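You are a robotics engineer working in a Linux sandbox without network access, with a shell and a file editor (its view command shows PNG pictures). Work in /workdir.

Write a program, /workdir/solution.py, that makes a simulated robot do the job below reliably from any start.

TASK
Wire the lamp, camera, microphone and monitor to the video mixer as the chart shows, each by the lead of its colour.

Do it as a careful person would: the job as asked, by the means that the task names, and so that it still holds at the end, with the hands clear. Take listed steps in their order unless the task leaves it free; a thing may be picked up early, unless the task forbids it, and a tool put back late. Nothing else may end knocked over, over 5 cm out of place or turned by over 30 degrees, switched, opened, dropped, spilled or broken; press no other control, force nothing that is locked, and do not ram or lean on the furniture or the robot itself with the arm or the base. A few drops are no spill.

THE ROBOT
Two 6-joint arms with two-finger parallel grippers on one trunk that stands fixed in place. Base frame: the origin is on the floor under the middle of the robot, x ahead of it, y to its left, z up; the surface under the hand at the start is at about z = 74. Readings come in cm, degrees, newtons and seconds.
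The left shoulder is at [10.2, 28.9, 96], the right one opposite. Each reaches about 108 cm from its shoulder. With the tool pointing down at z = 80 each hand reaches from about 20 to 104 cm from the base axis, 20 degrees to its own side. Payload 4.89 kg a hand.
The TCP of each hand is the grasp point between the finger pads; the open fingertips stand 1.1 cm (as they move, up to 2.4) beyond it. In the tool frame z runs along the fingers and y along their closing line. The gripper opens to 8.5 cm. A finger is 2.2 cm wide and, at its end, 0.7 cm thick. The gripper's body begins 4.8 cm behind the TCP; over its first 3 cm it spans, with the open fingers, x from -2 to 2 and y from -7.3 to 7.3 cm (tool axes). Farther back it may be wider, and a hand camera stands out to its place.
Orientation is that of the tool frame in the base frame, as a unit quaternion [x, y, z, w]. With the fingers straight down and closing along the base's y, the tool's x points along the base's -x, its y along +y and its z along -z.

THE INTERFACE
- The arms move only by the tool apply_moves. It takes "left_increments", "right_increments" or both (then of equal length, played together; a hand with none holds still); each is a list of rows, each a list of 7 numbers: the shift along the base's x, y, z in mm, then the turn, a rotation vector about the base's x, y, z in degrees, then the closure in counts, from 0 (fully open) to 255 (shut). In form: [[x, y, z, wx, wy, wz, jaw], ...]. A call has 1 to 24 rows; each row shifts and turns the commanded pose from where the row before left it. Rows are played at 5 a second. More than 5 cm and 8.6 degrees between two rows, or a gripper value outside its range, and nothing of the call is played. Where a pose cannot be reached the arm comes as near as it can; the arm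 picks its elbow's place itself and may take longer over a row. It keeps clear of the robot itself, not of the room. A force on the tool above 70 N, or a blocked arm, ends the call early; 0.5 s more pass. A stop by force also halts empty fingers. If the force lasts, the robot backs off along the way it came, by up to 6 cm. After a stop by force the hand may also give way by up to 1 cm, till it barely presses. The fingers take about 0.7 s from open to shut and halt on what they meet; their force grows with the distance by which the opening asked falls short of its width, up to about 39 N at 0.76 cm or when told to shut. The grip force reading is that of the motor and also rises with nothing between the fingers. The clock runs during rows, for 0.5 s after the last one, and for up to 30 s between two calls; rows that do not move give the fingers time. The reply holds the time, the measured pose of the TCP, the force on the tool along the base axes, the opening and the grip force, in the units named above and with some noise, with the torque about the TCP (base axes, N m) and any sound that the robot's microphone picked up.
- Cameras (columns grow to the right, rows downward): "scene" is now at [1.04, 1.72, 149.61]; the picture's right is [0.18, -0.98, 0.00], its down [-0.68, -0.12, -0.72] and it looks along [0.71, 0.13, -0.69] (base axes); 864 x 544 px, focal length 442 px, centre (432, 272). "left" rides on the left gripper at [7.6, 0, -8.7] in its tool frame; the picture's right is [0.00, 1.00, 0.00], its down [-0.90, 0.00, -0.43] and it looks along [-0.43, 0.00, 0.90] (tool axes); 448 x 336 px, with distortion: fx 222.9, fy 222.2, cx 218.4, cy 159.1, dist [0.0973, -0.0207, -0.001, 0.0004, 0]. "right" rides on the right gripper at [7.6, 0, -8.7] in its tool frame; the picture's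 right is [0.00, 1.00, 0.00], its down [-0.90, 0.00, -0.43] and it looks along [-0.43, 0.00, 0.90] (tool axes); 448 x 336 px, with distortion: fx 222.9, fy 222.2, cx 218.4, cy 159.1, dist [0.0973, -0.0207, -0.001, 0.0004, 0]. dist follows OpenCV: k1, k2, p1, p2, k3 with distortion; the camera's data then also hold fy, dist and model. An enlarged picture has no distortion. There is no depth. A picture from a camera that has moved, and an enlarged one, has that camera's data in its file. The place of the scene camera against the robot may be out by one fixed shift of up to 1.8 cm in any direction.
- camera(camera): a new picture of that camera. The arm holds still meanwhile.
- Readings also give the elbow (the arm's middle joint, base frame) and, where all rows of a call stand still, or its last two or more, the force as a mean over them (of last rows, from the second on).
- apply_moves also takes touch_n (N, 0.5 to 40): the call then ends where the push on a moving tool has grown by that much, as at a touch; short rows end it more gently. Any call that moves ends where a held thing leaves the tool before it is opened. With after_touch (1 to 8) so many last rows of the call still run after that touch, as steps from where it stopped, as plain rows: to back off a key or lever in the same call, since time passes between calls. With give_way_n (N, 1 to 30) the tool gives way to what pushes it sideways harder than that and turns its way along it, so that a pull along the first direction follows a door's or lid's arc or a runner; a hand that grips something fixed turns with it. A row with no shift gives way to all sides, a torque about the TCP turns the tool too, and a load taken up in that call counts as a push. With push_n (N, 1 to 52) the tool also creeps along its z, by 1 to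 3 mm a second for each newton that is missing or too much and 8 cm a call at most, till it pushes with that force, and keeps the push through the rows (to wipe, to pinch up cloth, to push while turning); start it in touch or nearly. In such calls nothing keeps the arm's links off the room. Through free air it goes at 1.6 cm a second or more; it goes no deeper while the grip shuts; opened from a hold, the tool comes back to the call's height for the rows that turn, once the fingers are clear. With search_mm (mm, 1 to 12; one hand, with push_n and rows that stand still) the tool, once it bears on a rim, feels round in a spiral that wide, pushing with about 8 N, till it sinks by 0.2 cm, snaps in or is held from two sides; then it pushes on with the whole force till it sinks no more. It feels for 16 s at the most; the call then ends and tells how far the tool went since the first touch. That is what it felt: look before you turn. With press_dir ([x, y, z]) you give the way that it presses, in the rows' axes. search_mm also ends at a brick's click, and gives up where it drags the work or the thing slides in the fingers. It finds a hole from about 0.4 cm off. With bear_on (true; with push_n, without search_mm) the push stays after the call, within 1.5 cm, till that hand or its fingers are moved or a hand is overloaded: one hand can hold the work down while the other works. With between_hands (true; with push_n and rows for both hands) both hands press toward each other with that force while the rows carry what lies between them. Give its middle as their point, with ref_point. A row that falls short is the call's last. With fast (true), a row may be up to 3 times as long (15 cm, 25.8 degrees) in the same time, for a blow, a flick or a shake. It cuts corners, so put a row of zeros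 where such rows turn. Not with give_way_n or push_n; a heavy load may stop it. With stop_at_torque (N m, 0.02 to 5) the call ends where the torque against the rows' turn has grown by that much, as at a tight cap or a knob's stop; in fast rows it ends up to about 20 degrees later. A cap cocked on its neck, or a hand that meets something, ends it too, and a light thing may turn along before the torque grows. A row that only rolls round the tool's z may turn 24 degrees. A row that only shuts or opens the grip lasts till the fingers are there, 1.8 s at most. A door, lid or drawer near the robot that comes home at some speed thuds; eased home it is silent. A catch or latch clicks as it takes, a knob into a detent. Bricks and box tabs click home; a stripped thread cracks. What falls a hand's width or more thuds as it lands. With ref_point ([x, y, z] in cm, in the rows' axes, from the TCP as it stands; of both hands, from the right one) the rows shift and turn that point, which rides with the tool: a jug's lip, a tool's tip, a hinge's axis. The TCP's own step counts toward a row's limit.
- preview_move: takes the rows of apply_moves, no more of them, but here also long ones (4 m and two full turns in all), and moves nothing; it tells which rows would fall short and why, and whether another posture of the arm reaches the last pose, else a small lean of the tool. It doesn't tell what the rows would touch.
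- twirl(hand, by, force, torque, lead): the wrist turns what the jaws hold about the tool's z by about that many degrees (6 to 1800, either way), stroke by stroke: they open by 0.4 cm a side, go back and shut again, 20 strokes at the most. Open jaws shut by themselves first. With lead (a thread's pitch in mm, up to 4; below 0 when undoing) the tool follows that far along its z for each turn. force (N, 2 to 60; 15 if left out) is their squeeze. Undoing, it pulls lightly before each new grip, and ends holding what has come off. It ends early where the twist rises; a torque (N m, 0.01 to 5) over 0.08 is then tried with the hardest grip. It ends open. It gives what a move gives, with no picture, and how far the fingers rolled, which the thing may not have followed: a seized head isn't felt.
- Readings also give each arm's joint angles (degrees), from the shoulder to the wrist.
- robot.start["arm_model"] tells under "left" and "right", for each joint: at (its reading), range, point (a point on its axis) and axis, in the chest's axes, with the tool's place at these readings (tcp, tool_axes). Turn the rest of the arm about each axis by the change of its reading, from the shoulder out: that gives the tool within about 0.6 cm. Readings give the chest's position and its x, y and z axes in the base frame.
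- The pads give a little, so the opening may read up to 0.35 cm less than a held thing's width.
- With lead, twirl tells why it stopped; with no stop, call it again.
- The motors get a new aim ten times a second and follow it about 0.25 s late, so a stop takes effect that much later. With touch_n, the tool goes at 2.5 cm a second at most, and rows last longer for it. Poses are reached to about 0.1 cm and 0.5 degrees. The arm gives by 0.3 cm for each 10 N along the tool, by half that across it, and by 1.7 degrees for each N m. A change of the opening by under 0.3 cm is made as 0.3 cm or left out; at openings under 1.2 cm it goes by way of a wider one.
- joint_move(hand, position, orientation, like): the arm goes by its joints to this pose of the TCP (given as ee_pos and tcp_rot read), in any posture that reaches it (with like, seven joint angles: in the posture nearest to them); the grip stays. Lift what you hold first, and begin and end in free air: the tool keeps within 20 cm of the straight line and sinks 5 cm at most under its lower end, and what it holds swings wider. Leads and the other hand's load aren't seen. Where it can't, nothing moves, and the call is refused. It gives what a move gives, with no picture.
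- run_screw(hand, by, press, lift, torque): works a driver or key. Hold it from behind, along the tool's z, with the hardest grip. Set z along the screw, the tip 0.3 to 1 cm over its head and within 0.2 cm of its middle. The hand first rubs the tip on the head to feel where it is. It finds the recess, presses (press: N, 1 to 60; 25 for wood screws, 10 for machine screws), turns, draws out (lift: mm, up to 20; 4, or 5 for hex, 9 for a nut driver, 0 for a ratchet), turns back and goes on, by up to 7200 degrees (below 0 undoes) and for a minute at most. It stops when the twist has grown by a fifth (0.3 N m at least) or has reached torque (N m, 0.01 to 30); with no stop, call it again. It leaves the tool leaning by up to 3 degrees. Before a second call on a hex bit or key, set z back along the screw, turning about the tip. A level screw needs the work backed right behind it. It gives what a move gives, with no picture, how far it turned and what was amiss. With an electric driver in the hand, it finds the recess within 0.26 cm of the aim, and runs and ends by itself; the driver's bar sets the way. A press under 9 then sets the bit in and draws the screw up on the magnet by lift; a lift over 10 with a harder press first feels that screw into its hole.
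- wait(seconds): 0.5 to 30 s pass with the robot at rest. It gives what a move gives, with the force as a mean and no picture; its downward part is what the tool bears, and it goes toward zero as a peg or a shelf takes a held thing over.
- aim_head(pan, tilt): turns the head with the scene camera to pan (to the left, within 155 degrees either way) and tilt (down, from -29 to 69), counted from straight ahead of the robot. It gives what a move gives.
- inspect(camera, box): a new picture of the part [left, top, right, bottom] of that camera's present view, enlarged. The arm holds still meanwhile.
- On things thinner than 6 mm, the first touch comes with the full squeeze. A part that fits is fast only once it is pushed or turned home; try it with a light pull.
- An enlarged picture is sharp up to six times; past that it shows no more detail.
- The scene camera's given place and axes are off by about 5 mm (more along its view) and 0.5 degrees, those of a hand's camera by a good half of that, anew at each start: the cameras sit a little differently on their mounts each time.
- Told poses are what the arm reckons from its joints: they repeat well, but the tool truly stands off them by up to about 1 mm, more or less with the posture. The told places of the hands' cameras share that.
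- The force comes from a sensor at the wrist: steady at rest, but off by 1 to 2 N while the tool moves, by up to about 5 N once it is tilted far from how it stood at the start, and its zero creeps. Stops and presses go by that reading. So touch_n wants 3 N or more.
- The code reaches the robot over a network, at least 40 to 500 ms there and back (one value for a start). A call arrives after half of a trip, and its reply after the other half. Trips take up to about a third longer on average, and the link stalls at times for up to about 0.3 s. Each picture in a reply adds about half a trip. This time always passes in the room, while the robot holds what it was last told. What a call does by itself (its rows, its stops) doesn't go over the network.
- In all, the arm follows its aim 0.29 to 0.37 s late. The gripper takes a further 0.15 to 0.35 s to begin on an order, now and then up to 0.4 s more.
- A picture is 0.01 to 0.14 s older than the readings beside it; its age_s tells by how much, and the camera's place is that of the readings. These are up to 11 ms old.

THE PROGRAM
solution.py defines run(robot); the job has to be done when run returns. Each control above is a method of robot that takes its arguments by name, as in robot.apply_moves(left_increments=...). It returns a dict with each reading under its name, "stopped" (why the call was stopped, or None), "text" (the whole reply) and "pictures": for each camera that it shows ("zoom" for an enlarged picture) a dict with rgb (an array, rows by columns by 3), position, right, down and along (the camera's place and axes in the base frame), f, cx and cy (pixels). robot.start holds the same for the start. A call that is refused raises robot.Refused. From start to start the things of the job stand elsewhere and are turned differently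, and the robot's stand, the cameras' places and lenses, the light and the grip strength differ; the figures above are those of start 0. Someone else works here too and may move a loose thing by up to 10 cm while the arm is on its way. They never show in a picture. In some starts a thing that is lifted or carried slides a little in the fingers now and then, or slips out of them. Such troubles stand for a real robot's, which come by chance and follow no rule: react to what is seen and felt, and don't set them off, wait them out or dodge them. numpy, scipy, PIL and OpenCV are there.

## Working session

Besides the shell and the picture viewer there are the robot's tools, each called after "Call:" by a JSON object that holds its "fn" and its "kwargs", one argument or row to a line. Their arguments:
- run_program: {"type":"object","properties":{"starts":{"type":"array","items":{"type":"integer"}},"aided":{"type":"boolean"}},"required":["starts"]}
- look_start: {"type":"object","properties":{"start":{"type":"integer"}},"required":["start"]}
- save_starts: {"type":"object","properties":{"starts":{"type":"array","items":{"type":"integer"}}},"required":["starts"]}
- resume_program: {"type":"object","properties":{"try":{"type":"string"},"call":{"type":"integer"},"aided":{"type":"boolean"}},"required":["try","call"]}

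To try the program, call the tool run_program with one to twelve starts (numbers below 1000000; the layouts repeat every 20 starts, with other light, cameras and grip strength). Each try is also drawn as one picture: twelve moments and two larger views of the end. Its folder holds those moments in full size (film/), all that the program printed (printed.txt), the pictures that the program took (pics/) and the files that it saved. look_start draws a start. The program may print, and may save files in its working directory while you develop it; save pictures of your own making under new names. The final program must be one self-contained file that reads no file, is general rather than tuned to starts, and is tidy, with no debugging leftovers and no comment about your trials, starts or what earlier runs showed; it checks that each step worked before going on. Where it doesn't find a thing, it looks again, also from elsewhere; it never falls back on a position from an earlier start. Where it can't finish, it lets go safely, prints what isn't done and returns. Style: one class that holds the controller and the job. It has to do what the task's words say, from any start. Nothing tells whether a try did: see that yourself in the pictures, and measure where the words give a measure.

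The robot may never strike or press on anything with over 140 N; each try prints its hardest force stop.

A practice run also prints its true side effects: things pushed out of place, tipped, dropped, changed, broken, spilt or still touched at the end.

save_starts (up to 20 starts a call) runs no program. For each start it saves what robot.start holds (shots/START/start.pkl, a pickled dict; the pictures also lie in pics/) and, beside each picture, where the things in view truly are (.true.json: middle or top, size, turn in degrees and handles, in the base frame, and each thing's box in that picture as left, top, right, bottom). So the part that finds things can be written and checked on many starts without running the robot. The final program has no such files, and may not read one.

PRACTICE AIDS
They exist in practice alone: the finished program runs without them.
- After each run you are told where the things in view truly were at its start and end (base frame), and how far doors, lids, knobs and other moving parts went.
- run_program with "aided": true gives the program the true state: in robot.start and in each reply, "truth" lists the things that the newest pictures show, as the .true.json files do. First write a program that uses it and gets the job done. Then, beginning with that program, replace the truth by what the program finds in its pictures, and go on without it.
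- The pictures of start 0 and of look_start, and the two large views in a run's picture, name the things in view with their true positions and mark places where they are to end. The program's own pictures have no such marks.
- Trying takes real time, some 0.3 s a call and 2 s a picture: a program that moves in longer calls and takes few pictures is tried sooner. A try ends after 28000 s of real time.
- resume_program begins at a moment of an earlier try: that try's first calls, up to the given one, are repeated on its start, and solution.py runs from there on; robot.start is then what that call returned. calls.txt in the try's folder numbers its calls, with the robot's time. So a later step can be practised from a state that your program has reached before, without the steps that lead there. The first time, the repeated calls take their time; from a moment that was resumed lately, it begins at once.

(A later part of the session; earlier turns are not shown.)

View /workdir/runs/046_start452/film.png

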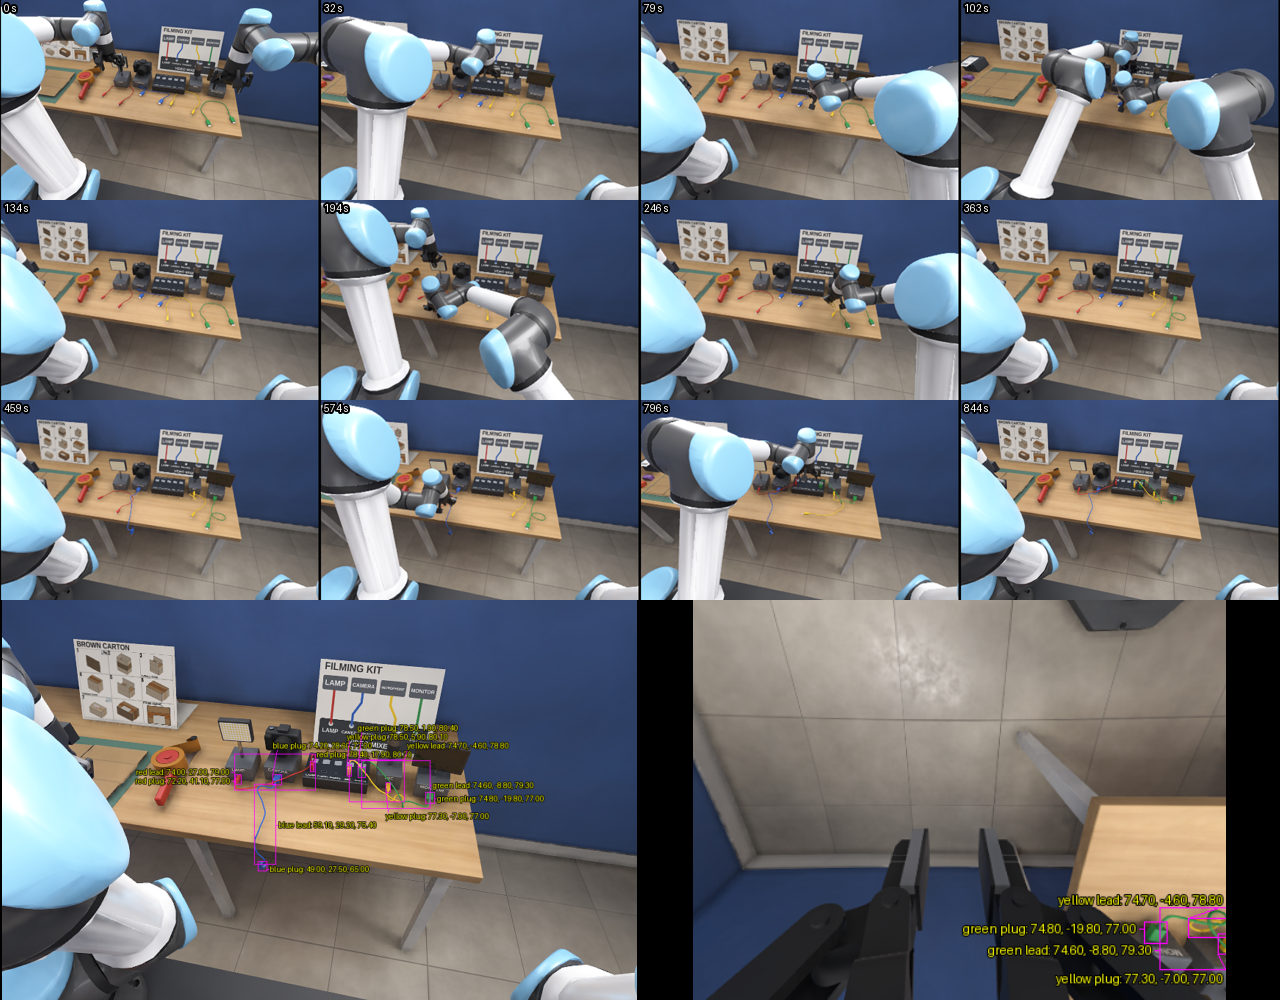

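```bash
cd /workdir && cat src/f_job.py
```

```text
# ---------------------------------------------------------------- the job

class Wiring:
    """Looks at the table, does the next thing that is needed, and looks again, till all is plugged in."""

    GRID_CORNER, GRID_CELL, GRID_SIZE = np.array([110.0, 75.0]), 0.125, (1120, 640)
    LEAD_SPAN, DRAG_LIFT, PATIENCE, MOST_STEPS = 31.0, 1.8, 8, 50

    def __init__(self, robot):
        self.robot = robot
        self.reading = robot.start
        self.table = 74.0
        self.aim, self.commanded, self.opening, self.cameras, self.mounts = {}, {}, {}, {}, {}
        for hand in SIDES:
            position, axes = self.commanded[hand] = self.measured(hand)
            picture = robot.start["pictures"][hand]
            self.cameras[hand] = make_view(picture, (picture["position"] - position) @ axes, told_axes(picture) @ axes)
            self.mounts[hand] = np.eye(3), np.zeros(3)
            self.aim[hand] = np.array([*position, 0, 0, 0])
            self.opening[hand] = FULL_OPENING
        self.oriented, self.scene_error, self.glare = False, np.zeros(6), Counter()
        self.things = {thing.word: thing for thing in (CHART, MIXER, *DEVICES)}
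        self.marks = {word: thing.marks for word, thing in self.things.items()}
        self.poses, self.colours, self.ports = {}, {}, {}
        self.leads, self.room = {}, None
        self.held = dict.fromkeys(SIDES)
        self.home, self.unpinned, self.attempts = {}, set(), []
        self.setbacks, self.shifts, self.tugs, self.freeings = Counter(), Counter(), Counter(), Counter()
        self.sounds = []
        self.dice = np.random.default_rng(0)

    # ------------------------------------------------------------ moving

    def measured(self, hand):
        return (np.array(self.reading[hand + "_ee_pos"], float),
                Rotation.from_quat(self.reading[hand + "_tcp_rot"]).as_matrix())

    def force(self, hand):
        return np.array(self.reading[hand + "_force"], float)

    def move(self, hand, *poses, pace=4.0, rest=0, pressing=False, **options):
        """Takes the hand through the poses; False if a touch ended the move. A pressing hand may fall short."""
        path = list(stepped([self.aim[hand], *poses], pace, 7.5))
        path += [path[-1] if path else self.aim[hand]] * rest
        for first in range(0, len(path), 24):
            part, rows = [self.aim[hand], *path[first:first + 24]], []
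            position, axes = self.commanded[hand]
            for pose in part[1:]:
                turn = Rotation.from_matrix(tool_axes(pose) @ axes.T).as_rotvec(degrees=True)
                turn *= min(1, 8.5 / (length(turn) + 1e-9))
                shift = (pose[:3] - position) * min(1, max(4.9, pace) / (length(pose[:3] - position) + 1e-9))
                rows.append([*(shift * 10).tolist(), *turn.tolist(), jaw_counts(self.opening[hand])])
                position, axes = position + shift, Rotation.from_rotvec(turn, degrees=True).as_matrix() @ axes
            self.reading = self.robot.apply_moves(**{hand + "_increments": rows}, **options)
            self.sounds += [line for line in self.reading["text"].splitlines() if line.startswith("heard")]
            stopped = self.reading["stopped"]
            reached, reached_axes = self.commanded[hand] = self.measured(hand)
            if stopped:
                self.commanded[OTHER[hand]] = self.measured(OTHER[hand])
                self.aim[OTHER[hand]] = np.append(self.measured(OTHER[hand])[0], self.aim[OTHER[hand]][3:])
            if stopped or (length(reached - position) > 1.5 and not pressing):
                self.aim[hand] = min(stepped(part, 0.05, 0.5), key=lambda p: length(p[:3] - reached)
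                                     + 5 * np.linalg.norm(tool_axes(p) - reached_axes))
                if stopped and "as was asked" in stopped:
                    return False
                raise RuntimeError(stopped or f"the {hand} hand fell short")
            self.aim[hand] = part[-1]
            if pressing:
                self.commanded[hand] = position, axes
        return True

    def set_jaw(self, hand, opening):
        self.opening[hand] = opening
        self.move(hand, rest=2)
        return self.reading[hand + "_grip_width"]

    def obstacles(self):
        """The poses and boxes of the things and of the plugs that stand in them."""
        boxes = {word: list(self.things[word].boxes) for word in self.poses}
        for word, in_mixer in self.home:
            half, out, port = self.things[word].plug.width / 2, BODY_LENGTH + SLEEVE_LENGTH, self.ports[word]
            if in_mixer:
                boxes["MIXER"].append(((-0.6, -port - half, 0), (0.6, -port + half, out)))
            else:
                boxes[word].append(((-out, -half, -0.6), (0, half, 0.6)))
        return [(self.poses[word], np.array(boxes[word])) for word in boxes]

    def clearance(self, hand, poses, opening, enough=-np.inf):
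        """The least gap between the arm, with what it holds, and anything else on the way through the poses."""
        least, last_roll, obstacles = np.inf, None, self.obstacles()
        other = arm_balls(OTHER[hand], self.aim[OTHER[hand]], round(self.opening[OTHER[hand]]))
        for pose in (poses[0], *stepped(poses, 2.0, 12)):
            arm = arm_balls(hand, pose, round(opening))
            if arm is None or abs(arm[1]) > 173 or (last_roll is not None and abs(arm[1] - last_roll) > 90):
                return -np.inf
            balls, last_roll = arm
            over_table = np.min(balls[4:, 2] - balls[4:, 3]) - self.table
            if hold := self.held[hand]:
                load = pose[:3] + (hold.place + np.outer((0, 2), hold.axes[:, 0])) @ tool_axes(pose).T
                balls = np.vstack([balls, np.column_stack([load, (1.2, 0.9)])])
            least = min(least, over_table, *(box_gap(balls, *obstacle) for obstacle in obstacles),
                        ball_gap(balls, other[0]) - 2 if other else np.inf)
            if least < enough:
                break
        return least

    def route(self, hand, start, goal, opening, heights):
        """Poses that lead clear of everything from start to goal, or None."""
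        need = min(2.0, *(self.clearance(hand, [pose], opening) - 0.15 for pose in (start, goal)))
        if need == -np.inf:
            return None
        ways = []
        for height, first, second in product(heights, (0, 5, 11), (0, 5, 11)):
            a, b = (shifted(pose, (-back, 0, max(0, self.table + height - pose[2])))
                    for pose, back in ((start, first), (goal, second)))
            top, halfway = max(a[2], b[2]), (a[3:] + b[3:]) / 2
            for detour, corner in enumerate((a, [*a[:3], *b[3:]], [*b[:3], *a[3:]],
                                             [a[0], b[1], top, *halfway], [b[0], a[1], top, *halfway])):
                way = np.array([start, a, corner, b, goal])
                way = way[np.append(True, length(np.diff(way, axis=0)) > 1e-6)]
                ways.append((length(np.diff(way[:, :3], axis=0)).sum() + detour, len(ways), list(way)))
        for need, (_, _, way) in product(sorted({need, min(need, 0.4)}, reverse=True), sorted(ways)):
            if self.clearance(hand, way, opening, need) >= need:
                return way[1:]
        return None

    def travel(self, hand, goal, opening=None, heights=(14, 20, 26)):
        """Takes an empty hand to goal, over the leads and around the things."""
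        opening = self.opening[hand] if opening is None else opening
        way = self.route(hand, self.aim[hand], goal, max(opening, self.opening[hand]), heights)
        if way is None:
            raise RuntimeError(f"no clear way for the {hand} hand")
        self.opening[hand] = opening
        self.move(hand, *way, rest=1)

    def park(self, *hands):
        """Takes hands out of the scene camera's view; one that is hemmed in goes after the other."""
        hands = hands or sorted(SIDES, key=lambda hand: self.aim[hand][0])
        for attempt, hand in product(range(4), hands):
            if length(self.aim[hand] - PARKED[hand]) > 0.1:
                with suppress(RuntimeError if attempt < 3 else ()):
                    if attempt > 1:
                        self.move(hand, shifted(self.aim[hand], (-2, 0, 3)), pace=1.0, touch_n=8)
                    self.travel(hand, PARKED[hand], heights=(20, 26, 34))

    # ------------------------------------------------------------ looking

    def look(self, camera, points, span=0):
        """An enlarged view of a point or several, at least span across; a hand's view also holds the tool's frame."""
        lens, points = self.cameras[camera], np.atleast_2d(points)
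        if camera in SIDES:
            points = (points - self.aim[camera][:3]) @ tool_axes(self.aim[camera])
        size, pixels = np.array(lens.white.shape[::-1]), project(lens, points)
        share = span * lens.f / ((points[0] - lens.position) @ lens.axes[2]) / size[0]
        half = size / 2 * np.clip(max(share, *np.ptp(pixels, axis=0) / size), 1 / 6, 0.95)
        middle = np.clip((pixels.min(axis=0) + pixels.max(axis=0)) / 2, half, size - half)
        box = [int(round(v)) for v in (*(middle - half), *(middle + half))]
        picture = self.robot.inspect(camera=camera, box=box)["pictures"]["zoom"]
        if camera == "scene":
            turn = Rotation.from_rotvec(self.scene_error[3:], degrees=True).as_matrix()
            return make_view(picture, picture["position"] + self.scene_error[:3], told_axes(picture) @ turn)
        turn, shift = self.mounts[camera]
        axes = told_axes(picture).T @ lens.axes
        place = (lens.position - shift) @ turn
        view = make_view(picture, picture["position"] + axes @ (place - lens.position), lens.axes @ turn @ axes.T)
        view.tool = picture["position"] - axes @ lens.position, axes
        return view

    def search(self, word, views, xs, ys):
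        """Looks for a thing around the given places in scene views."""
        thing = self.things[word]
        guesses = [np.array(guess) for guess in product(xs, ys, [self.table + thing.height], range(-35, 36, 5))]

        def before_chart(place):
            chart = self.poses["CHART"]
            ahead, aside, _ = (place - chart[:3]) @ about_z(chart[3])
            return ahead < -10 or abs(aside) > 24

        pose, likeness = find_face(views, thing, thing.marks, guesses, thing.cell, 9,
                                   lambda place: thing is CHART or before_chart(place))
        self.note('search', word, pose, likeness)  #DEV
        if likeness > (0.8 if thing is MIXER else 0.64):
            self.poses[word] = pose
            return True
        return False

    def turn_head(self, pan):
        """Aims the scene camera, and tells how bright the table before the robot then shows."""
        self.robot.aim_head(pan=pan, tilt=47)
        picture = self.robot.camera(camera="scene")["pictures"]["scene"]
        view = self.cameras["scene"] = make_view(picture, picture["position"], told_axes(picture))
        patch = np.array(list(product(range(54, 62), range(-10, 20), [self.table])))
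        return np.median(sample(view.rgb[..., 1], project(view, patch)))

    def find_things(self):
        """Finds the chart, the mixer and the devices. More of the bright arm in its view dims the scene camera."""
        for aside in (0, 12, -12):
            for pan in (10, 17, 24):
                if self.turn_head(pan + aside / 2) < 195:
                    break
            if not self.colours:
                view = self.look("scene", np.array([100, 3 + aside, self.table + 18]), 75)
                if self.search("CHART", [view], range(88, 121, 8), range(aside - 21, aside + 28, 16)):
                    self.read_chart(view)
            if self.colours:
                views = [self.look("scene", np.array([80, y + aside, self.table + 4]), 58) for y in (35, 6, -22)]
                for word in self.things.keys() - self.poses.keys():
                    self.search(word, views, range(66, 99, 4), range(aside - 34, aside + 48, 16))
                if len(self.poses) == len(self.things):
                    return
        raise RuntimeError("not found: " + ", ".join(sorted(self.things.keys() - self.poses.keys()) or ["CHART"]))

    def read_words(self, view, word, mark, words, places, cell):
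        """Which of the places on a face bears each word, or None if one is illegible."""
        face = Record(slope=self.things[word].slope, ink=1)
        likeness = np.array([[match_marks(view, face, (mark(w, place),), self.poses[word], cell, 4 * cell)[0]
                              for place in places] for w in words])
        rows, columns = linear_sum_assignment(-likeness)
        self.note('words', word, columns, likeness[rows, columns])  #DEV
        return [places[k] for k in columns] if likeness[rows, columns].min() > 0.5 else None

    def read_chart(self, view):
        """Takes each device's colour from the line that leaves its box on the chart."""
        pose = self.poses["CHART"]
        places = self.read_words(view, "CHART", lambda word, place: label(word, place, 0.0, 2.3, 7.3),
                                 [device.title for device in DEVICES], CHART_PLACES, 0.13)
        right, up = face_axes(CHART, pose)
        colours = []
        for place in places or ():
            patch = rectify(view, view.rgb, pose[:3] + right * (place - 1) - up * 2.8, right, -up, (20, 15), 0.1)
            colours.append(max(COLOURS, key=lambda colour: colour_map(patch, colour).sum()))
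        if len(set(colours)) == len(DEVICES):
            self.colours = {device.word: colour for device, colour in zip(DEVICES, colours)}

    def hands_for(self, place):
        return sorted(SIDES, key=lambda hand: -SIDES[hand] * (place[1] - 2))

    def calibrate_hand(self, hand):
        """Learns how a hand's camera sits on its mount from the open pads, seen against the table."""
        views = []
        for back, aside in ((22, 16), (20, 11), (24, 6), (22, 1), (26, 13)):
            place = self.poses["MIXER"][:3] + (-back, SIDES[hand] * aside, 10)
            self.travel(hand, np.array([*place, 0, -12, 0]), FULL_OPENING)
            view = self.look(hand, place, 14)
            views.append(reframed(view, *view.tool))
            if len(views) < 3:
                continue
            turn, shift, score = fit_mount(views, self.reading[hand + "_grip_width"])
            self.note('mount', hand, shift, score, Rotation.from_matrix(turn).magnitude() * 57.3)  #DEV
            if score > 0.27 and length(shift) < 2:
                self.mounts[hand] = turn, shift
                self.glare[hand] = ramp(np.percentile(view.rgb[..., 2], 70), 180, 240)
                self.note('glare', hand, self.glare[hand], np.percentile(view.rgb, 70, axis=(0, 1)))  #DEV
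                return
        raise RuntimeError(f"the {hand} camera does not show the fingers clearly")

    def close_views(self, hand, word):
        """Views of a thing's printed face from an empty hand, each from another place."""
< truncated lines 259-305 >
...   def get_bearings(self):
        """Finds everything, calibrates the hands' cameras, and brings the scene camera in line with them."""
        self.park()
        self.poses, self.colours, self.ports = {}, {}, {}
        self.find_things()
        eye = self.cameras["scene"].position
        rays = {word: unit(pose[:3] - eye) for word, pose in self.poses.items() if word != "CHART"}
        for hand in SIDES:
            self.calibrate_hand(hand)
            if not self.ports:
                self.read_mixer(hand)
            for device in sorted(DEVICES, key=lambda d: abs(self.poses[d.word][1])):
                if self.hands_for(self.poses[device.word])[0] == hand:
                    self.poses[device.word][2] = self.table + device.height
                    self.sight(hand, device.word)
            self.park(hand)

        def misfit(error):
            turn = Rotation.from_rotvec(error[3:], degrees=True).as_matrix()
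            misses = [unit(self.poses[word][:3] - eye - error[:3]) - ray @ turn for word, ray in rays.items()]
            return np.concatenate([np.ravel(misses) / 0.001, error[:3] / 1.2, error[3:] / 0.5])

        self.oriented, self.scene_error = True, least_squares(misfit, np.zeros(6)).x
        self.note('scene', self.scene_error, misfit(self.scene_error))  #DEV

    # ------------------------------------------------------------ surveying the leads

    def cells(self, points):
        return (self.GRID_CORNER - np.asarray(points)[..., :2])[..., ::-1] / self.GRID_CELL

    def cell_value(self, grid, place):
        return ndimage.map_coordinates(grid, self.cells(place).T[::-1, None], order=0)[0]

    def places(self, rows, columns):
        return self.GRID_CORNER - np.stack([rows, columns], axis=-1) * self.GRID_CELL

    def from_above(self, view, image):
        corner = np.append(self.GRID_CORNER, self.table + 0.3)
        return rectify(view, image, corner, -heading(90), -heading(0), self.GRID_SIZE, self.GRID_CELL,
                       cv2.BORDER_CONSTANT)

    def socket(self, word, in_mixer):
        """The place of a lead's socket, and the direction into it."""
        pose = self.poses["MIXER" if in_mixer else word]
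        if in_mixer:
            return pose[:3] - heading(pose[3] + 90) * self.ports[word], -UP
        return pose[:3].copy(), heading(pose[3])

    def filled_sockets(self, word):
        return [self.socket(word, in_mixer)[0] for in_mixer in (False, True) if (word, in_mixer) in self.home]

    def survey(self):
        """Updates where the things, the loose plugs and the cables are, and which plugs are still in."""
        self.park()
        row = np.array([self.poses[device.word] for device in DEVICES])
        xs, ys = row[:, 0].mean() + np.array([-31, 9]), np.linspace(row[:, 1].max() + 20, row[:, 1].min() - 17, 4)
        views = [self.look("scene", list(product(xs, (left + 2, right - 2), [self.table])))
                 for left, right in zip(ys, ys[1:])]
        for thing in (MIXER, *DEVICES):
            self.track(thing, views)
        wood = np.max([self.from_above(view, wood_map(view.rgb)) for view in views], axis=0)
        self.leads = {word: Record(map=self.lead_map(views, colour)) for word, colour in self.colours.items()}
        cables = np.max([lead.map for lead in self.leads.values()], axis=0)
        wood = cv2.morphologyEx(np.uint8(np.maximum(wood, cables) > 0.5), cv2.MORPH_CLOSE, np.ones((15, 15)))
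        parts, _ = ndimage.label(cv2.morphologyEx(wood, cv2.MORPH_OPEN, np.ones((15, 15))))
        self.room = ndimage.distance_transform_edt(parts == 1 + np.argmax(np.bincount(parts.ravel(), minlength=2)[1:]))
        self.room *= self.GRID_CELL
        for word, lead in self.leads.items():
            lead.others = np.max([other.map for other in self.leads.values() if other is not lead], axis=0)
            lead.clear = ndimage.distance_transform_edt(lead.others < 0.4) * self.GRID_CELL
            seated = self.seated_plugs(word, views)
            lead.plugs = self.loose_plugs(word, views, seated)
            lead.ends = list(self.loose_ends(word))
            lead.pinned_by = [] if word in self.unpinned or len(seated) == 2 else self.pinning_things(word, seated)
            self.note('lead', word, lead.plugs, [(e.covered, e.crowded) for e in lead.ends], lead.pinned_by)  #DEV
        self.dump(views)  #DEV

    def track(self, thing, views):
        """Follows a thing that has been pushed or moved."""
        pose, marks = self.poses[thing.word], self.marks[thing.word]
        likeness, place, view = max(((*match_marks(v, thing, marks, pose, 0.13, 1.0), v) for v in views),
                                    key=lambda found: found[0])
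        if likeness < 0.55:
            self.search(thing.word, views, pose[0] + np.arange(-8, 9, 4), pose[1] + np.array([-7, 7]))
        elif length(place - pose[:3]) > 0.3:
            self.poses[thing.word] = np.append(slide_to_height(view, place, pose[2]), pose[3])
        if likeness < 0.6 or length(place - pose[:3]) > 0.3: self.note('track', thing.word, likeness, self.poses[thing.word] - pose)  #DEV

    def lead_map(self, views, colour):
        """A colour as seen from above, without what is too thin or too broad to be a lead."""
        seen = np.max([self.from_above(view, cv2.morphologyEx(colour_map(view.rgb, colour), cv2.MORPH_OPEN, disc(3)))
                       for view in views], axis=0)
        broad = cv2.erode(np.uint8(cv2.blur(seen, (5, 5)) > 0.25), disc(31))
        return seen * (cv2.dilate(broad, np.ones((43, 43))) == 0)

    def seated_plugs(self, word, views):
        """Checks that a lead's plugs still stand in their sockets; where those show in the view from above."""
        seated = []
        for in_mixer in (False, True):
            if seat := self.home.get((word, in_mixer)):
                place, inward = self.socket(word, in_mixer)
                seat.gap = self.seated_gap(word, in_mixer, most_central(views, place))
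                if seat.gap is None:
                    del self.home[word, in_mixer]
                else:
                    seated.append(slide_to_height(views[0], place - inward * BODY_LENGTH / 2, self.table + 0.3))
        return seated

    def seated_gap(self, word, in_mixer, view):
        """By how much a plug stands proud of its socket, or None if it is gone. Other cables may hide its edges."""
        name, kind, colour = "MIXER" if in_mixer else word, self.things[word].plug, self.colours[word]
        face, _ = fit_face([view], self.things[name], self.marks[name][::2], self.poses[name], 0.1, (1, 1, 0, 0))
        place, inward = self.socket(word, in_mixer)
        place += np.clip((face - self.poses[name])[:3], -0.4, 0.4)
        home = np.array([*(place - inward * BODY_LENGTH / 2), face[3], 90 * in_mixer])
        view = cropped(view, home[:3], 70)
        gaps = []
        for colours in ((colour,), COLOURS):
            fits = [fit_plug([view], colours, kind, shifted(home, -gap * inward), [[*0.2 * inward, 0, 0]], (3, 1.5))
                    for gap in (0, 0.6)]
            gaps.append((home - max(fits, key=lambda fit: fit[1])[0])[:3] @ inward)
        gap = np.clip(min(gaps), 0, kind.tip)
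        inside = np.array(list(product(np.linspace(-1.3, 1.3, 7), np.linspace(-0.42, 0.42, 5) * kind.width, (-0.45, 0.45))))
        pixels = project(view, home[:3] - gap * inward + inside @ plug_axes(home).T)
        own, covered = (np.mean(sample(colour_map(view.rgb, *colours), pixels) > 0.3) for colours in ((colour,), COLOURS))
        if gap > 0.15 or own < 0.7: self.note('seated?', word, in_mixer, gaps, own, covered)  #DEV
        return gap if own > 0.35 and covered > 0.68 else None

    def loose_plugs(self, word, views, seated):
        """The poses of a lead's plugs that lie on the table; a flat one on its edge looks like a round one."""
        lead, kind, colour, found = self.leads[word], self.things[word].plug, self.colours[word], []
        bulk = cv2.GaussianBlur(lead.map, (0, 0), 0.6 / self.GRID_CELL)
        rows, columns = np.nonzero((bulk > 0.42) & (bulk == cv2.dilate(bulk, np.ones((21, 21)))))
        for k in np.argsort(-bulk[rows, columns])[:6 * (len(seated) < 2)]:
            place = np.append(self.places(rows[k], columns[k]), self.table + 0.3)
            if any(length(place - spot) < 2.5 for spot in seated) or self.depth_behind_fronts(place) > 6:
                continue
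            view = most_central(views, place)
            place = slide_to_height(view, place, self.table + BODY_THICKNESS / 2)
            view = cropped(view, place, 70)
            star = np.array([[place + heading(a) * r for r in (1.2, 1.6, 2.0, -1.2, -1.6, -2.0)] for a in range(0, 180, 10)])
            axis = 10 * np.argmax(sample(colour_map(view.rgb, colour), project(view, star)).sum(axis=1))
            shapes = [(kind, turn) for turn in range(0, 360, 45 if kind is FLAT else 180)]
            shapes += [(BARREL, turn) for turn in (0, 180) if kind is FLAT]
            fits = [fit_plug([view], [colour], shape, [*place, axis + turn, 0], (0.2, 0.2, 0, 10, 0), (3, 1.5))
                    for shape, turn in shapes]
            pose, score = max(fits, key=lambda fit: fit[1] + 0.15 * self.tail_evidence(view, word, fit[0]))
            if score < 0.42: self.note('weak plug', word, pose, score)  #DEV
            if score > 0.27 and all(length(pose[:3] - other[:3]) > 1.1 for _, other in found):
                found.append((score, pose))
        return [pose for _, pose in sorted(found, key=lambda f: -f[0])[:2 - len(seated)]]

    def tail_evidence(self, view, word, plug):
        """How much more of the lead's colour there is at the cable's end of a plug than at its tip."""
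        ends = plug[:3] + np.outer((-2.2, -2.6, -3.0, 2.2, 2.6, 3.0), heading(plug[3]))
        tint = sample(colour_map(view.rgb, self.colours[word]), project(view, ends))
        return tint[:3].mean() - tint[3:].mean()

    def depth_behind_fronts(self, place):
        """How far a place lies behind the front of the thing that is nearest to it sideways."""
        thing = min((MIXER, *DEVICES), key=lambda t: abs(self.poses[t.word][1] - place[1]) - t.boxes[0, 1, 1])
        return place[0] - self.poses[thing.word][0] - thing.boxes[0, 0, 0]

    def traced(self, lead, plug):
        """Points 1 cm apart from a loose plug's middle along its cable, as far as that can be followed."""
        support = cv2.GaussianBlur(np.maximum(lead.map, 0.4 * lead.others), (0, 0), 1.2)
        turns = np.radians(range(-70, 71, 10))
        paths = np.array([[plug[:2] - back * heading(plug[3])[:2] for back in range(3)]])
        scores, best = np.zeros(1), (0, paths[0])
        while scores[0] > best[0] - 2 and paths.shape[1] <= LEAD_LENGTH:
            angles = np.radians(bearing((paths[:, -1] - paths[:, -2]).T))[:, None] + turns
            steps = np.stack([np.cos(angles), np.sin(angles)], axis=-1).reshape(-1, 1, 2)
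            scores = np.ravel(scores[:, None] - 0.35 - 0.3 * turns ** 2)
            paths = np.repeat(paths, len(turns), axis=0)
            fresh = length(paths - paths[:, -1:] - steps).min(axis=1) > 0.65
            scores += fresh * sample(support, self.cells(paths[:, -1:] + steps * [[0.5], [1]])).mean(axis=1)
            kept = np.argsort(-scores)[:150]
            paths, scores = np.hstack([paths, paths[:, -1:] + steps])[kept], scores[kept]
            best = max(best, (scores[0], paths[0]), key=lambda found: found[0])
        return best[1]

    def loose_ends(self, word):
        """For each loose plug: its cable, how far along that another lead first lies on it, and if it is crowded."""
        lead = self.leads[word]
        for plug in lead.plugs:
            trace = self.traced(lead, plug)
            cells = self.cells(np.linspace(trace[:-1], trace[1:], 8, endpoint=False, axis=1))
            covered = np.any((sample(lead.map, cells) < 0.25) & (sample(lead.others, cells) > 0.5), axis=1)
            far_end = [other for other in (*lead.plugs, *self.filled_sockets(word), trace[-1]) if other is not plug][0]
            yield Record(plug=plug, cable=completed(trace, far_end), crowded=self.crowded(word, plug),
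                         attempts=self.attempts_at(word, plug),
                         covered=np.argmax(covered) if covered.any() else None)

    def attempts_at(self, word, place):
        """How often the fingers have gone for a lead at this place already."""
        return sum(other == word and length(spot - place[:2]) < 2 for other, spot in self.attempts)

    def crowded(self, word, plug):
        """Whether a cable lies on a plug or where the fingers would come down."""
        lead, kind = self.leads[word], self.things[word].plug
        patch = np.array(list(product(np.arange(-1.2, 1.5, 0.2), np.linspace(-1, 1, 21) * (kind.width / 2 + 1.1), [0])))
        cells = self.cells(plug[:3] + patch @ plug_axes(plug).T)
        body = [slide_to_height(self.cameras["scene"], corner, self.table + 0.3)
                for corner in np.vstack(kind.solids[:2]) @ plug_axes(plug).T + plug[:3]]
        hull = cv2.convexHull(np.float32(self.cells(body)))
        beside = np.array([cv2.pointPolygonTest(hull, tuple(cell), True) * self.GRID_CELL < -0.25 for cell in cells])
        return np.sum((sample(lead.others, cells) > 0.4) | (beside & (sample(lead.map, cells) > 0.4))) > 5

    def piece_at(self, parts, place):
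        """The number of the labelled piece that fills most of a place's surroundings, or 0."""
        column, row = self.cells(place).astype(int)
        near = parts[max(0, row - 8):row + 9, max(0, column - 8):column + 9]
        return np.argmax(np.bincount(near[near > 0], minlength=1))

    def pinning_things(self, word, seated):
        """The things that stand on a lead: they lie between where its cable vanishes and where it returns."""
        lead = self.leads[word]
        own = np.uint8(lead.map > 0.35)
        crossings = cv2.dilate(own, disc(29)) & cv2.dilate(np.uint8(lead.others > 0.35), disc(7))
        parts, _ = ndimage.label(cv2.dilate(own, disc(5)) | crossings)
        ends = [self.piece_at(parts, end) for end in (*lead.plugs, *seated)]
        pieces = set(ends) - {0}
        if len(pieces) < 2:
            if np.count_nonzero(ends) == 2:
                self.unpinned.add(word)
            return []
        cables = [self.places(*np.nonzero(own & (parts == piece))) for piece in pieces]
        lead.vanishing = np.array([cable[np.argmax(cable[:, 0])] for cable in cables])
        pinning = []
        for thing in (MIXER, *DEVICES):
            pose, (low, high) = self.poses[thing.word], thing.boxes[0]
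            depth, aside = ((lead.vanishing - pose[:2]) @ about_z(pose[3])[:2, :2] - (low[0], 0)).T
            if depth.max() > -0.8 and aside.min() < high[1] - 1.2 and aside.max() > low[1] + 1.2:
                pinning.append(thing.word)
        return pinning if min(map(self.depth_behind_fronts, lead.vanishing)) > -3 else []
```

```bash
cd /workdir && sed -n 1,330p src/g_act.py
```

```text
    # ------------------------------------------------------------ taking up and putting down plugs

    def grip_gap(self, grip, plug):
        if self.stranded(plug):
            return -np.inf
        pose = grip_pose(grip, plug, self.table)
        return self.clearance(grip.hand, [pose, shifted(pose, 5 * UP)], 2 + grip_play(grip), enough=0)

    def hemmed_in(self, word, grip, plug):
        """Whether a finger would come down on another loose plug."""
        half = (self.things[word].plug.width + grip_play(grip)) / 2 + 0.35
        tips = np.array(list(product((-0.75, 0, 0.75), (-half, half), [0], [0.35])))
        tips[:, :3] = plug[:3] + tips[:, :3] @ about_z(plug[3] + grip.skew).T
        return any(box_gap(tips, other, self.things[name].plug.boxes) < 0.1
                   for name, lead in self.leads.items() for other in lead.plugs if length(other[:3] - plug[:3]) > 0.5)

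    def measure_plug(self, word, plug, grip):
        """From beside and above a plug, which its cable may prop up: its pose, how well that fits, and any clutter."""
        hand, kind, colour = grip.hand, self.things[word].plug, self.colours[word]
        above = shifted(grip_pose(grip, plug, self.table), 5 * UP)
        opening = max(5, kind.width + grip_play(grip))
        beside = max((shifted(above, about_z(plug[3]) @ offset) for offset in product((0, 4, -4), (6, -6), [1])),
                     key=lambda pose: min(2.0, self.clearance(hand, [pose], opening)))
        while self.clearance(hand, [above], opening) < 0.3 and above[2] < beside[2] + 4:
            above = shifted(above, UP)
        views = []
        for pose in (beside, above):
            self.travel(hand, pose, opening, (0, 14) if views else (14, 20, 26))
            views.append(self.look(hand, plug[:3], 10))
        flat, _ = fit_plug(views[1:], [colour], kind, plug, (0.3, 0.3, 0, 8, 0), (10, 4, 1.5))
        propped, score = fit_plug(views, [colour], kind, flat, (0.2, 0.2, 0.3, 5, 8), (10, 4, 1.5))
        seen = flat if abs(propped[4]) < 2.5 and propped[2] - flat[2] < 0.25 else propped
        flank = np.array(list(product(np.arange(-1.2, 1.3, 0.2), kind.width / 2 + np.arange(0.2, 0.9, 0.15), [0])))
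        flanks = project(views[1], seen[:3] + np.array([flank, -flank]) @ plug_axes(seen).T)
        clutter = np.mean(sample(colour_map(views[1].rgb, *COLOURS), flanks) > 0.5, axis=1).max()
        self.note('pick', word, grip, flat - plug, 'propped', propped - flat, clutter, score)  #DEV
        return seen, score, clutter

    def take(self, word, plug, grip, strict=False):
        """Shuts the fingers on a plug, and returns how it lay."""
        hand, colour, width = grip.hand, self.colours[word], self.things[word].plug.width
        self.attempts.append((word, plug[:2]))
        seen, score, clutter = self.measure_plug(word, plug, grip)
        if strict and score < 0.3 - 0.02 * self.setbacks[word]:
            raise RuntimeError(f"the {colour} plug does not show clearly")
        if clutter > 0.07:
            if strict and self.setbacks[word] < 5:
                raise RuntimeError(f"a cable lies against the {colour} plug")
            grip = grip._replace(floor=OVER_CABLES)
        if score < 0.2:
            seen = plug
        if self.grip_gap(grip, seen) < 0:
            raise RuntimeError(f"no room for the fingers at the {colour} plug")
        pose = grip_pose(grip, seen, self.table)
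        self.travel(hand, shifted(pose, 2.5 * UP), width + grip_play(grip), (0, 14, 20))
        self.held[hand] = hold = Record(word=word, taken_at=pose, place=(seen[:3] - pose[:3]) @ tool_axes(pose),
                                        axes=tool_axes(pose).T @ plug_axes(seen))
        if not self.move(hand, pose, pace=0.5, rest=1, touch_n=12):
            if strict or self.aim[hand][2] > pose[2] + 0.3:
                raise RuntimeError(f"something is under the fingers at the {colour} plug")
            self.move(hand, shifted(self.aim[hand], 0.15 * UP))
        for opening in (width + 0.3, width - 0.2, 0):
            hold.width = self.set_jaw(hand, opening)
        if hold.width < 0.3:
            raise RuntimeError(f"the fingers missed the {colour} plug")
        return seen.copy()

    def pick(self, word, plug, grip):
        """Grips a plug squarely and notes how it sits in the hand."""
        hand, kind, colour = grip.hand, self.things[word].plug, self.colours[word]
        seen = self.take(word, plug, grip, strict=True)
        hold = self.held[hand]
        if abs(hold.width - kind.width) > (0.08 if kind is FLAT else 0.2) * (1 + self.setbacks[word]):
            raise RuntimeError(f"the fingers closed to {hold.width} cm on the {colour} plug")
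        view = self.look(hand, seen[:3], 7)
        position, axes = view.tool
        seen[:3] -= axes[:, 1] * ((seen[:3] - position) @ axes[:, 1])
        seen[3] = bearing(axes[:, 1]) + (90 if grip.toward_tip else -90)
        lying, score = fit_plug([view], [colour], kind, seen, [[*0.1 * heading(seen[3]), 0, 0]], (5, 2))
        hold.place, hold.axes = (lying[:3] - position) @ axes, axes.T @ plug_axes(lying)
        hold.seen = self.fit_held(hold, view, np.zeros(5))[0]
        self.note('held', hold.width, lying - seen, score, hold.place, self.force(hand))  #DEV

    def fit_held(self, hold, view, start):
        """How a held plug appears to lie, in the frame that it had when it was gripped."""
        view = reframed(reframed(view, *view.tool), hold.place, hold.axes)
        across = unit(np.cross(view.position, (0, 1, 0)))
        return fit_plug([view], [self.colours[hold.word]], self.things[hold.word].plug, start,
                        [[*0.2 * across, 0, 0]], (12, 5, 2))

    def held_plug(self, hand):
        """The middle and the direction of the held plug in the tool frame, allowing for any slide."""
        hold, pose = self.held[hand], self.aim[hand]
        if abs(self.reading[hand + "_grip_width"] - hold.width) > 0.15:
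            raise RuntimeError("the plug has slipped out of the fingers")
        view = self.look(hand, pose[:3] + tool_axes(pose) @ hold.place, 7)
        seen, score = self.fit_held(hold, view, hold.seen)
        slide = seen - hold.seen
        self.note('slide', slide, score)  #DEV
        if length(slide) > 0.5 or score < 0.1:
            raise RuntimeError("the plug has slid in the fingers")
        return hold.place + hold.axes @ slide[:3], hold.axes[:, 0]

    def carry(self, hand, goal, height):
        """Lifts the held plug and takes it to goal."""
        start = shifted(self.aim[hand], UP * max(0, self.table + height - self.aim[hand][2]))
        if arm_balls(hand, start, 2) is None:
            start = shifted(self.aim[hand], 3 * UP)
        way = self.route(hand, start, goal, 2, (height, 12, 16))
        if way is None:
            raise RuntimeError(f"no clear way for the {hand} hand with the plug")
        self.move(hand, start, *way, pace=2.0, rest=1)

    def put_down(self, hand, pose):
        """Lowers the held plug to the table at pose and lets it go."""
        self.move(hand, shifted(pose, UP), pace=1.5)
        self.move(hand, shifted(pose, 0.05 * UP), pace=0.3, touch_n=6)
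        self.let_go(hand, UP)
        self.shake_off(hand)

    def let_go(self, hand, away):
        self.set_jaw(hand, np.clip(self.reading[hand + "_grip_width"] + 1.2, 2.4, FULL_OPENING))
        self.held[hand] = None
        self.move(hand, shifted(self.aim[hand], 5 * away), pace=1.0)

    def shake_off(self, hand):
        """Looks whether a cable clings to an open finger, and shakes it off."""
        pose, axes = self.aim[hand], tool_axes(self.aim[hand])
        half = self.reading[hand + "_grip_width"] / 2
        pads = np.array(list(product(np.linspace(-0.6, 1, 5), (-half, half), np.linspace(-1, 1.8, 15) - half ** 2 / 14)))
        for _ in range(3):
            view = self.look(hand, pose[:3], 8)
            tint = sample(colour_map(view.rgb, *COLOURS), project(reframed(view, *view.tool), pads))
            self.note('fingers', np.sum(tint > 0.5))  #DEV
            if np.sum(tint > 0.5) < 3:
                return
            self.move(hand, *[shifted(pose, -7 * axes[:, 2]), pose] * 3, pace=8, rest=1, fast=True)

    # ------------------------------------------------------------ plugging in

    def mouth_pose(self, word, in_mixer, grip, middle, direction):
        """The hand's pose that has a plug, given in the tool frame, with its tip at the socket's mouth."""
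        yaw = self.poses["MIXER" if in_mixer else word][3]
        lean = wrap(-90 * in_mixer - np.degrees(np.arctan2(-direction[2], -direction[0])))
        pose = np.array([*self.socket(word, in_mixer)[0], yaw, lean, 0])
        if grip.roll:
            pose = rolled(pose, grip.roll)
        return shifted(pose, -tool_axes(pose) @ (middle + direction * (BODY_LENGTH / 2 + self.things[word].plug.tip)))

    def plugging_grips(self, word, in_mixer, plug):
        """For each hand, the best grip with which a plug can be both taken up and put into its socket."""
        place, inward = self.socket(word, in_mixer)
        leans = (34, 40, 28) if in_mixer else (20, 12, 30, 4, 38)
        rolls = (0,) if in_mixer or self.things[word].plug is FLAT else (0, 15, -15, 28, -28)
        for hand in self.hands_for((place + plug[:3]) / 2):
            if self.hemmed_in(word, Grip(hand, in_mixer, 0), plug):
                return
            fitting = [lean for lean in leans if self.grip_gap(Grip(hand, in_mixer, lean), plug) > 0.7]
            for need, roll, lean in product((0.3, 0, -0.7), rolls, fitting):
                grip = Grip(hand, in_mixer, lean, roll=roll)
                pose = grip_pose(grip, plug, self.table)
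                axes = tool_axes(pose)
                mouth = self.mouth_pose(word, in_mixer, grip, (plug[:3] - pose[:3]) @ axes, heading(plug[3]) @ axes)
                if self.clearance(hand, [shifted(mouth, -2 * inward), shifted(mouth, inward)], 2) > need:
                    yield grip
                    break

    def find_socket(self, hand, word, in_mixer):
        """From the hand that holds the plug before it: by how much a socket is seen off its expected place."""
        name = "MIXER" if in_mixer else word
        pose = np.append(self.socket(word, in_mixer)[0], self.poses[name][3])
        view = self.look(hand, pose[:3], 7)
        for mark in (socket_mark(self.things[word].plug), port_label(word, 0) if in_mixer else self.marks[word][0]):
            likeness, place = match_marks(view, self.things[name], (mark,), pose, 0.04, 1.0)
            ray, shift = unit(place - view.position), place - pose[:3]
            self.note('socket', word, in_mixer, shift, likeness)  #DEV
            if likeness > 0.45:
                return shift - ray * (shift @ ray)
        return None

    def push_in(self, hand, mouth, place, inward, tip):
        """Pushes the plug from mouth till it snaps home: elsewhere if it meets the rim, tilted if it jams."""
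        across = tool_axes(mouth)[:, 1]
        for a, b in ((0, 0), (0, 2), (0, -2), (0, 4), (0, -4), (1.6, 0), (-1.6, 0), (0, 6), (0, -6)):
            for tilt in np.copysign(1, b) * np.array((0, 5, -5, 10)):
                start = shifted(tilted(mouth, place, tilt), 0.1 * (a * across + b * np.cross(inward, across)))
                self.move(hand, shifted(start, -0.4 * inward), pace=0.8, rest=2)
                self.note('try', a, b, tilt)  #DEV
                if self.push(hand, start, inward, tip):
                    return True
                sunk = (self.measured(hand)[0] - start[:3]) @ inward
                self.move(hand, shifted(start, -0.4 * inward), pace=0.8, rest=1)
                if sunk > tip + 0.2:
                    return False
                if sunk < 0.45:
                    break
        return False

    def push(self, hand, start, inward, tip):
        """One push, giving way sideways but bearing down so that the thing stays put; True at the snap."""
        free, depths, aside, self.sounds = self.force(hand), [-0.4], np.zeros(3), []
        trace = []  #DEV
        for depth in np.arange(0.5, tip + 2.0, 0.22):
            self.move(hand, shifted(start, depth * inward + aside), pace=0.3, pressing=True)
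            felt = self.force(hand) - free
            push, sunk = -felt @ inward, (self.measured(hand)[0] - start[:3]) @ inward
            depths.append(sunk)
            trace.append(f'{sunk:.2f}:{push:.0f}')  #DEV
            if any("snap" in sound for sound in self.sounds):
                self.note('snap', *trace, felt, aside)  #DEV
                if inward[2] and np.diff(depths)[-2:].max() < 0.22:
                    return False
                self.move(hand, shifted(self.aim[hand], -inward * max(0, push - 2) / STIFFNESS), pressing=True)
                return True
            on_rim = sunk < 0.2 or (sunk < 0.45 and sunk - depths[-2] < 0.03)
            sliding = sunk > tip + (0.35 if push > 13 else 1.0)
            if push > (8 if on_rim else 26) or sliding:
                break
            if not on_rim:
                sideways = felt - np.clip(push, 3, 9) * UP
                aside += np.clip((sideways - inward * (sideways @ inward)) / (60, 60, 36), -0.13, 0.13)
        self.note('miss', *trace, felt, aside)  #DEV
        return False

    def unloaded_force(self, hand, lean):
        """What the wrist's sensor reads with the empty hand leaning toward the mixer."""
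        mixer = self.poses["MIXER"]
        self.travel(hand, np.array([*(mixer[:3] + (-10, 0, 13)), mixer[3], lean, 0]))
        self.move(hand, rest=3)
        return self.force(hand)

    def connect(self, word, in_mixer, plug, grip):
        """Takes a loose plug to its socket in the device or the mixer."""
        hand, self.shifts[word] = grip.hand, 0
        self.sight(hand, "MIXER" if in_mixer else word)
        unloaded = self.unloaded_force(hand, 90 - grip.lean) if in_mixer else None
        self.pick(word, plug, grip)
        hold, (place, inward) = self.held[hand], self.socket(word, in_mixer)
        mouth = self.mouth_pose(word, in_mixer, grip, hold.place, hold.axes[:, 0])
        before = shifted(mouth, -2.2 * inward)
        self.carry(hand, before, 10.5 if in_mixer else 7.5)
        mouth = self.mouth_pose(word, in_mixer, grip, *self.held_plug(hand))
        for aside in (0, 1.5, -1.5):
            self.move(hand, shifted(before, aside * tool_axes(before)[:, 1] - 0.5 * abs(aside) * inward), pace=1.0)
            if (offset := self.find_socket(hand, word, in_mixer)) is not None:
                break
        else:
            raise RuntimeError("the socket is not where it was seen")
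        self.move(hand, before, pace=1.0, rest=3)
        if in_mixer: self.note('tension', length(self.force(hand) - unloaded))  #DEV
        if in_mixer and length(self.force(hand) - unloaded) > 2.8 + self.setbacks[word]:
            raise RuntimeError("the cable has caught on something")
        if not self.push_in(hand, shifted(mouth, offset), place + offset, inward, self.things[word].plug.tip):
            self.move(hand, before, pace=1.0)
            raise RuntimeError("the plug did not go in")
        self.home[word, in_mixer] = Record(grip=grip, hold=hold, gap=0.0, presses=0)
        self.let_go(hand, -tool_axes(mouth)[:, 2])

    def press_home(self, word, in_mixer):
        """Grips a plug that stands proud of its socket and pushes it in again."""
        seat, kind = self.home[word, in_mixer], self.things[word].plug
        hand = seat.grip.hand
        seat.presses += 1
        self.sight(hand, "MIXER" if in_mixer else word)
        inward = self.socket(word, in_mixer)[1]
        mouth = self.mouth_pose(word, in_mixer, seat.grip, seat.hold.place, seat.hold.axes[:, 0])
        pose, away = shifted(mouth, (kind.tip - seat.gap) * inward), -tool_axes(mouth)[:, 2]
        self.travel(hand, shifted(pose, 5 * away), kind.width + 1.2)
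        try:
            if self.move(hand, pose, pace=0.5, rest=1, touch_n=4) and self.set_jaw(hand, 0) > kind.width - 0.3:
                free = self.force(hand)
                for depth in np.arange(0.3, seat.gap + (1.3 if in_mixer else 0.7), 0.2):
                    self.move(hand, shifted(pose, depth * inward), pace=0.3, pressing=True)
                    self.note('press', depth, self.force(hand) - free, (self.measured(hand)[0] - pose[:3]) @ inward)  #DEV
                    if (free - self.force(hand)) @ inward > (18 if in_mixer else 15):
                        break
                self.move(hand, shifted(self.aim[hand], -0.35 * inward), pressing=True)
        finally:
            self.let_go(hand, away)

    def overlap(self, word, cable):
        """How much a lead that lies so is in the way of the other leads and their plugs."""
        spaces = [length(cable - plug[:2]).min()
                  for other, lead in self.leads.items() if other != word for plug in lead.plugs]
        crossing = self.cell_value(self.leads[word].clear, cable) < 1.5
        return 0.25 * crossing.sum() + 2 * ramp(np.array(spaces), 4.5, 1.5).sum() + 2.5 * self.hooks(word, cable)

    def lane(self, word):
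        """Points under the plug in a device's socket, and under its cable till that reaches the table."""
        place, inward = self.socket(word, False)
        return (place - np.outer(range(8), inward))[:, :2]

    def hooks(self, word, cable):
        """How surely a lead that lies so runs under another device's plug, by a way too long for it."""
        own, port, risk = self.lane(word)[4], self.socket(word, True)[0][:2], 0
        for other in self.leads.keys() - {word}:
            lane = self.lane(other)
            way = length(lane[2] - own) + np.hypot(length(port - lane[2]), 10)
            risk += (ramp(length(cable[:, None] - lane).min(), 2, 0.8) * np.interp(way, (27, 35), (0.2, 1))
                     * (1 if (other, False) in self.home else 0.6))
        return risk

    def disorder(self, word, cable, loose_ends):
        """How much trouble is in store if a lead lies so, with its loose plugs at the given points of the cable."""
        cost = self.overlap(word, cable)
        for place in cable[loose_ends]:
            space = min(self.cell_value(self.leads[word].clear, place), length(cable[8:-8] - place).min())
            cost += (2 * ramp(space, 4.5, 1.5) + 4 * ramp(self.edge_distance(place), 8, 2)
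                     + ramp(self.depth_behind_fronts(place), -13, -7))
        return cost

    def connection_cost(self, word, in_mixer, end, cable):
        """The cost of taking a loose end to its socket, with the lead lying as cable. Slack makes loops."""
        place, inward = self.socket(word, in_mixer)
        tail, spread = place - 6 * inward, length(cable[-1] - place[:2])
        cost = snag(end, tail) + 0.03 * length(cable[0] - place[:2])
        if in_mixer:
            return cost + 7 * self.hooks(word, cable)
        return (cost + self.disorder(word, drawn(cable[4:], tail), [-1]) + np.interp(spread, (5, 15, 25), (5, 0.5, 0))
                + 3 * ramp(spread, 24, 14) * ramp(self.edge_distance(cable[-1]), 13, 6)
                + 2.5 * ramp(self.cell_value(self.leads[word].clear, self.lane(word)).min(), 1.5, 0.5))

    def plan_connections(self, word, in_mixer):
        """The ways to plug in one end of a lead as it lies, with their costs."""
        for end in self.leads[word].ends:
            cost = self.connection_cost(word, in_mixer, end, end.cable) + 5 * max(end.crowded, end.attempts)
            for rank, grip in enumerate(self.plugging_grips(word, in_mixer, end.plug)):
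                loops = grip_pose(grip, end.plug, self.table)[3] * (end.cable[-1, 1] - end.plug[1]) > 0
                yield (cost + 0.5 * rank + 2 * self.glare[grip.hand] + 0.6 * loops + self.whim(word),
```

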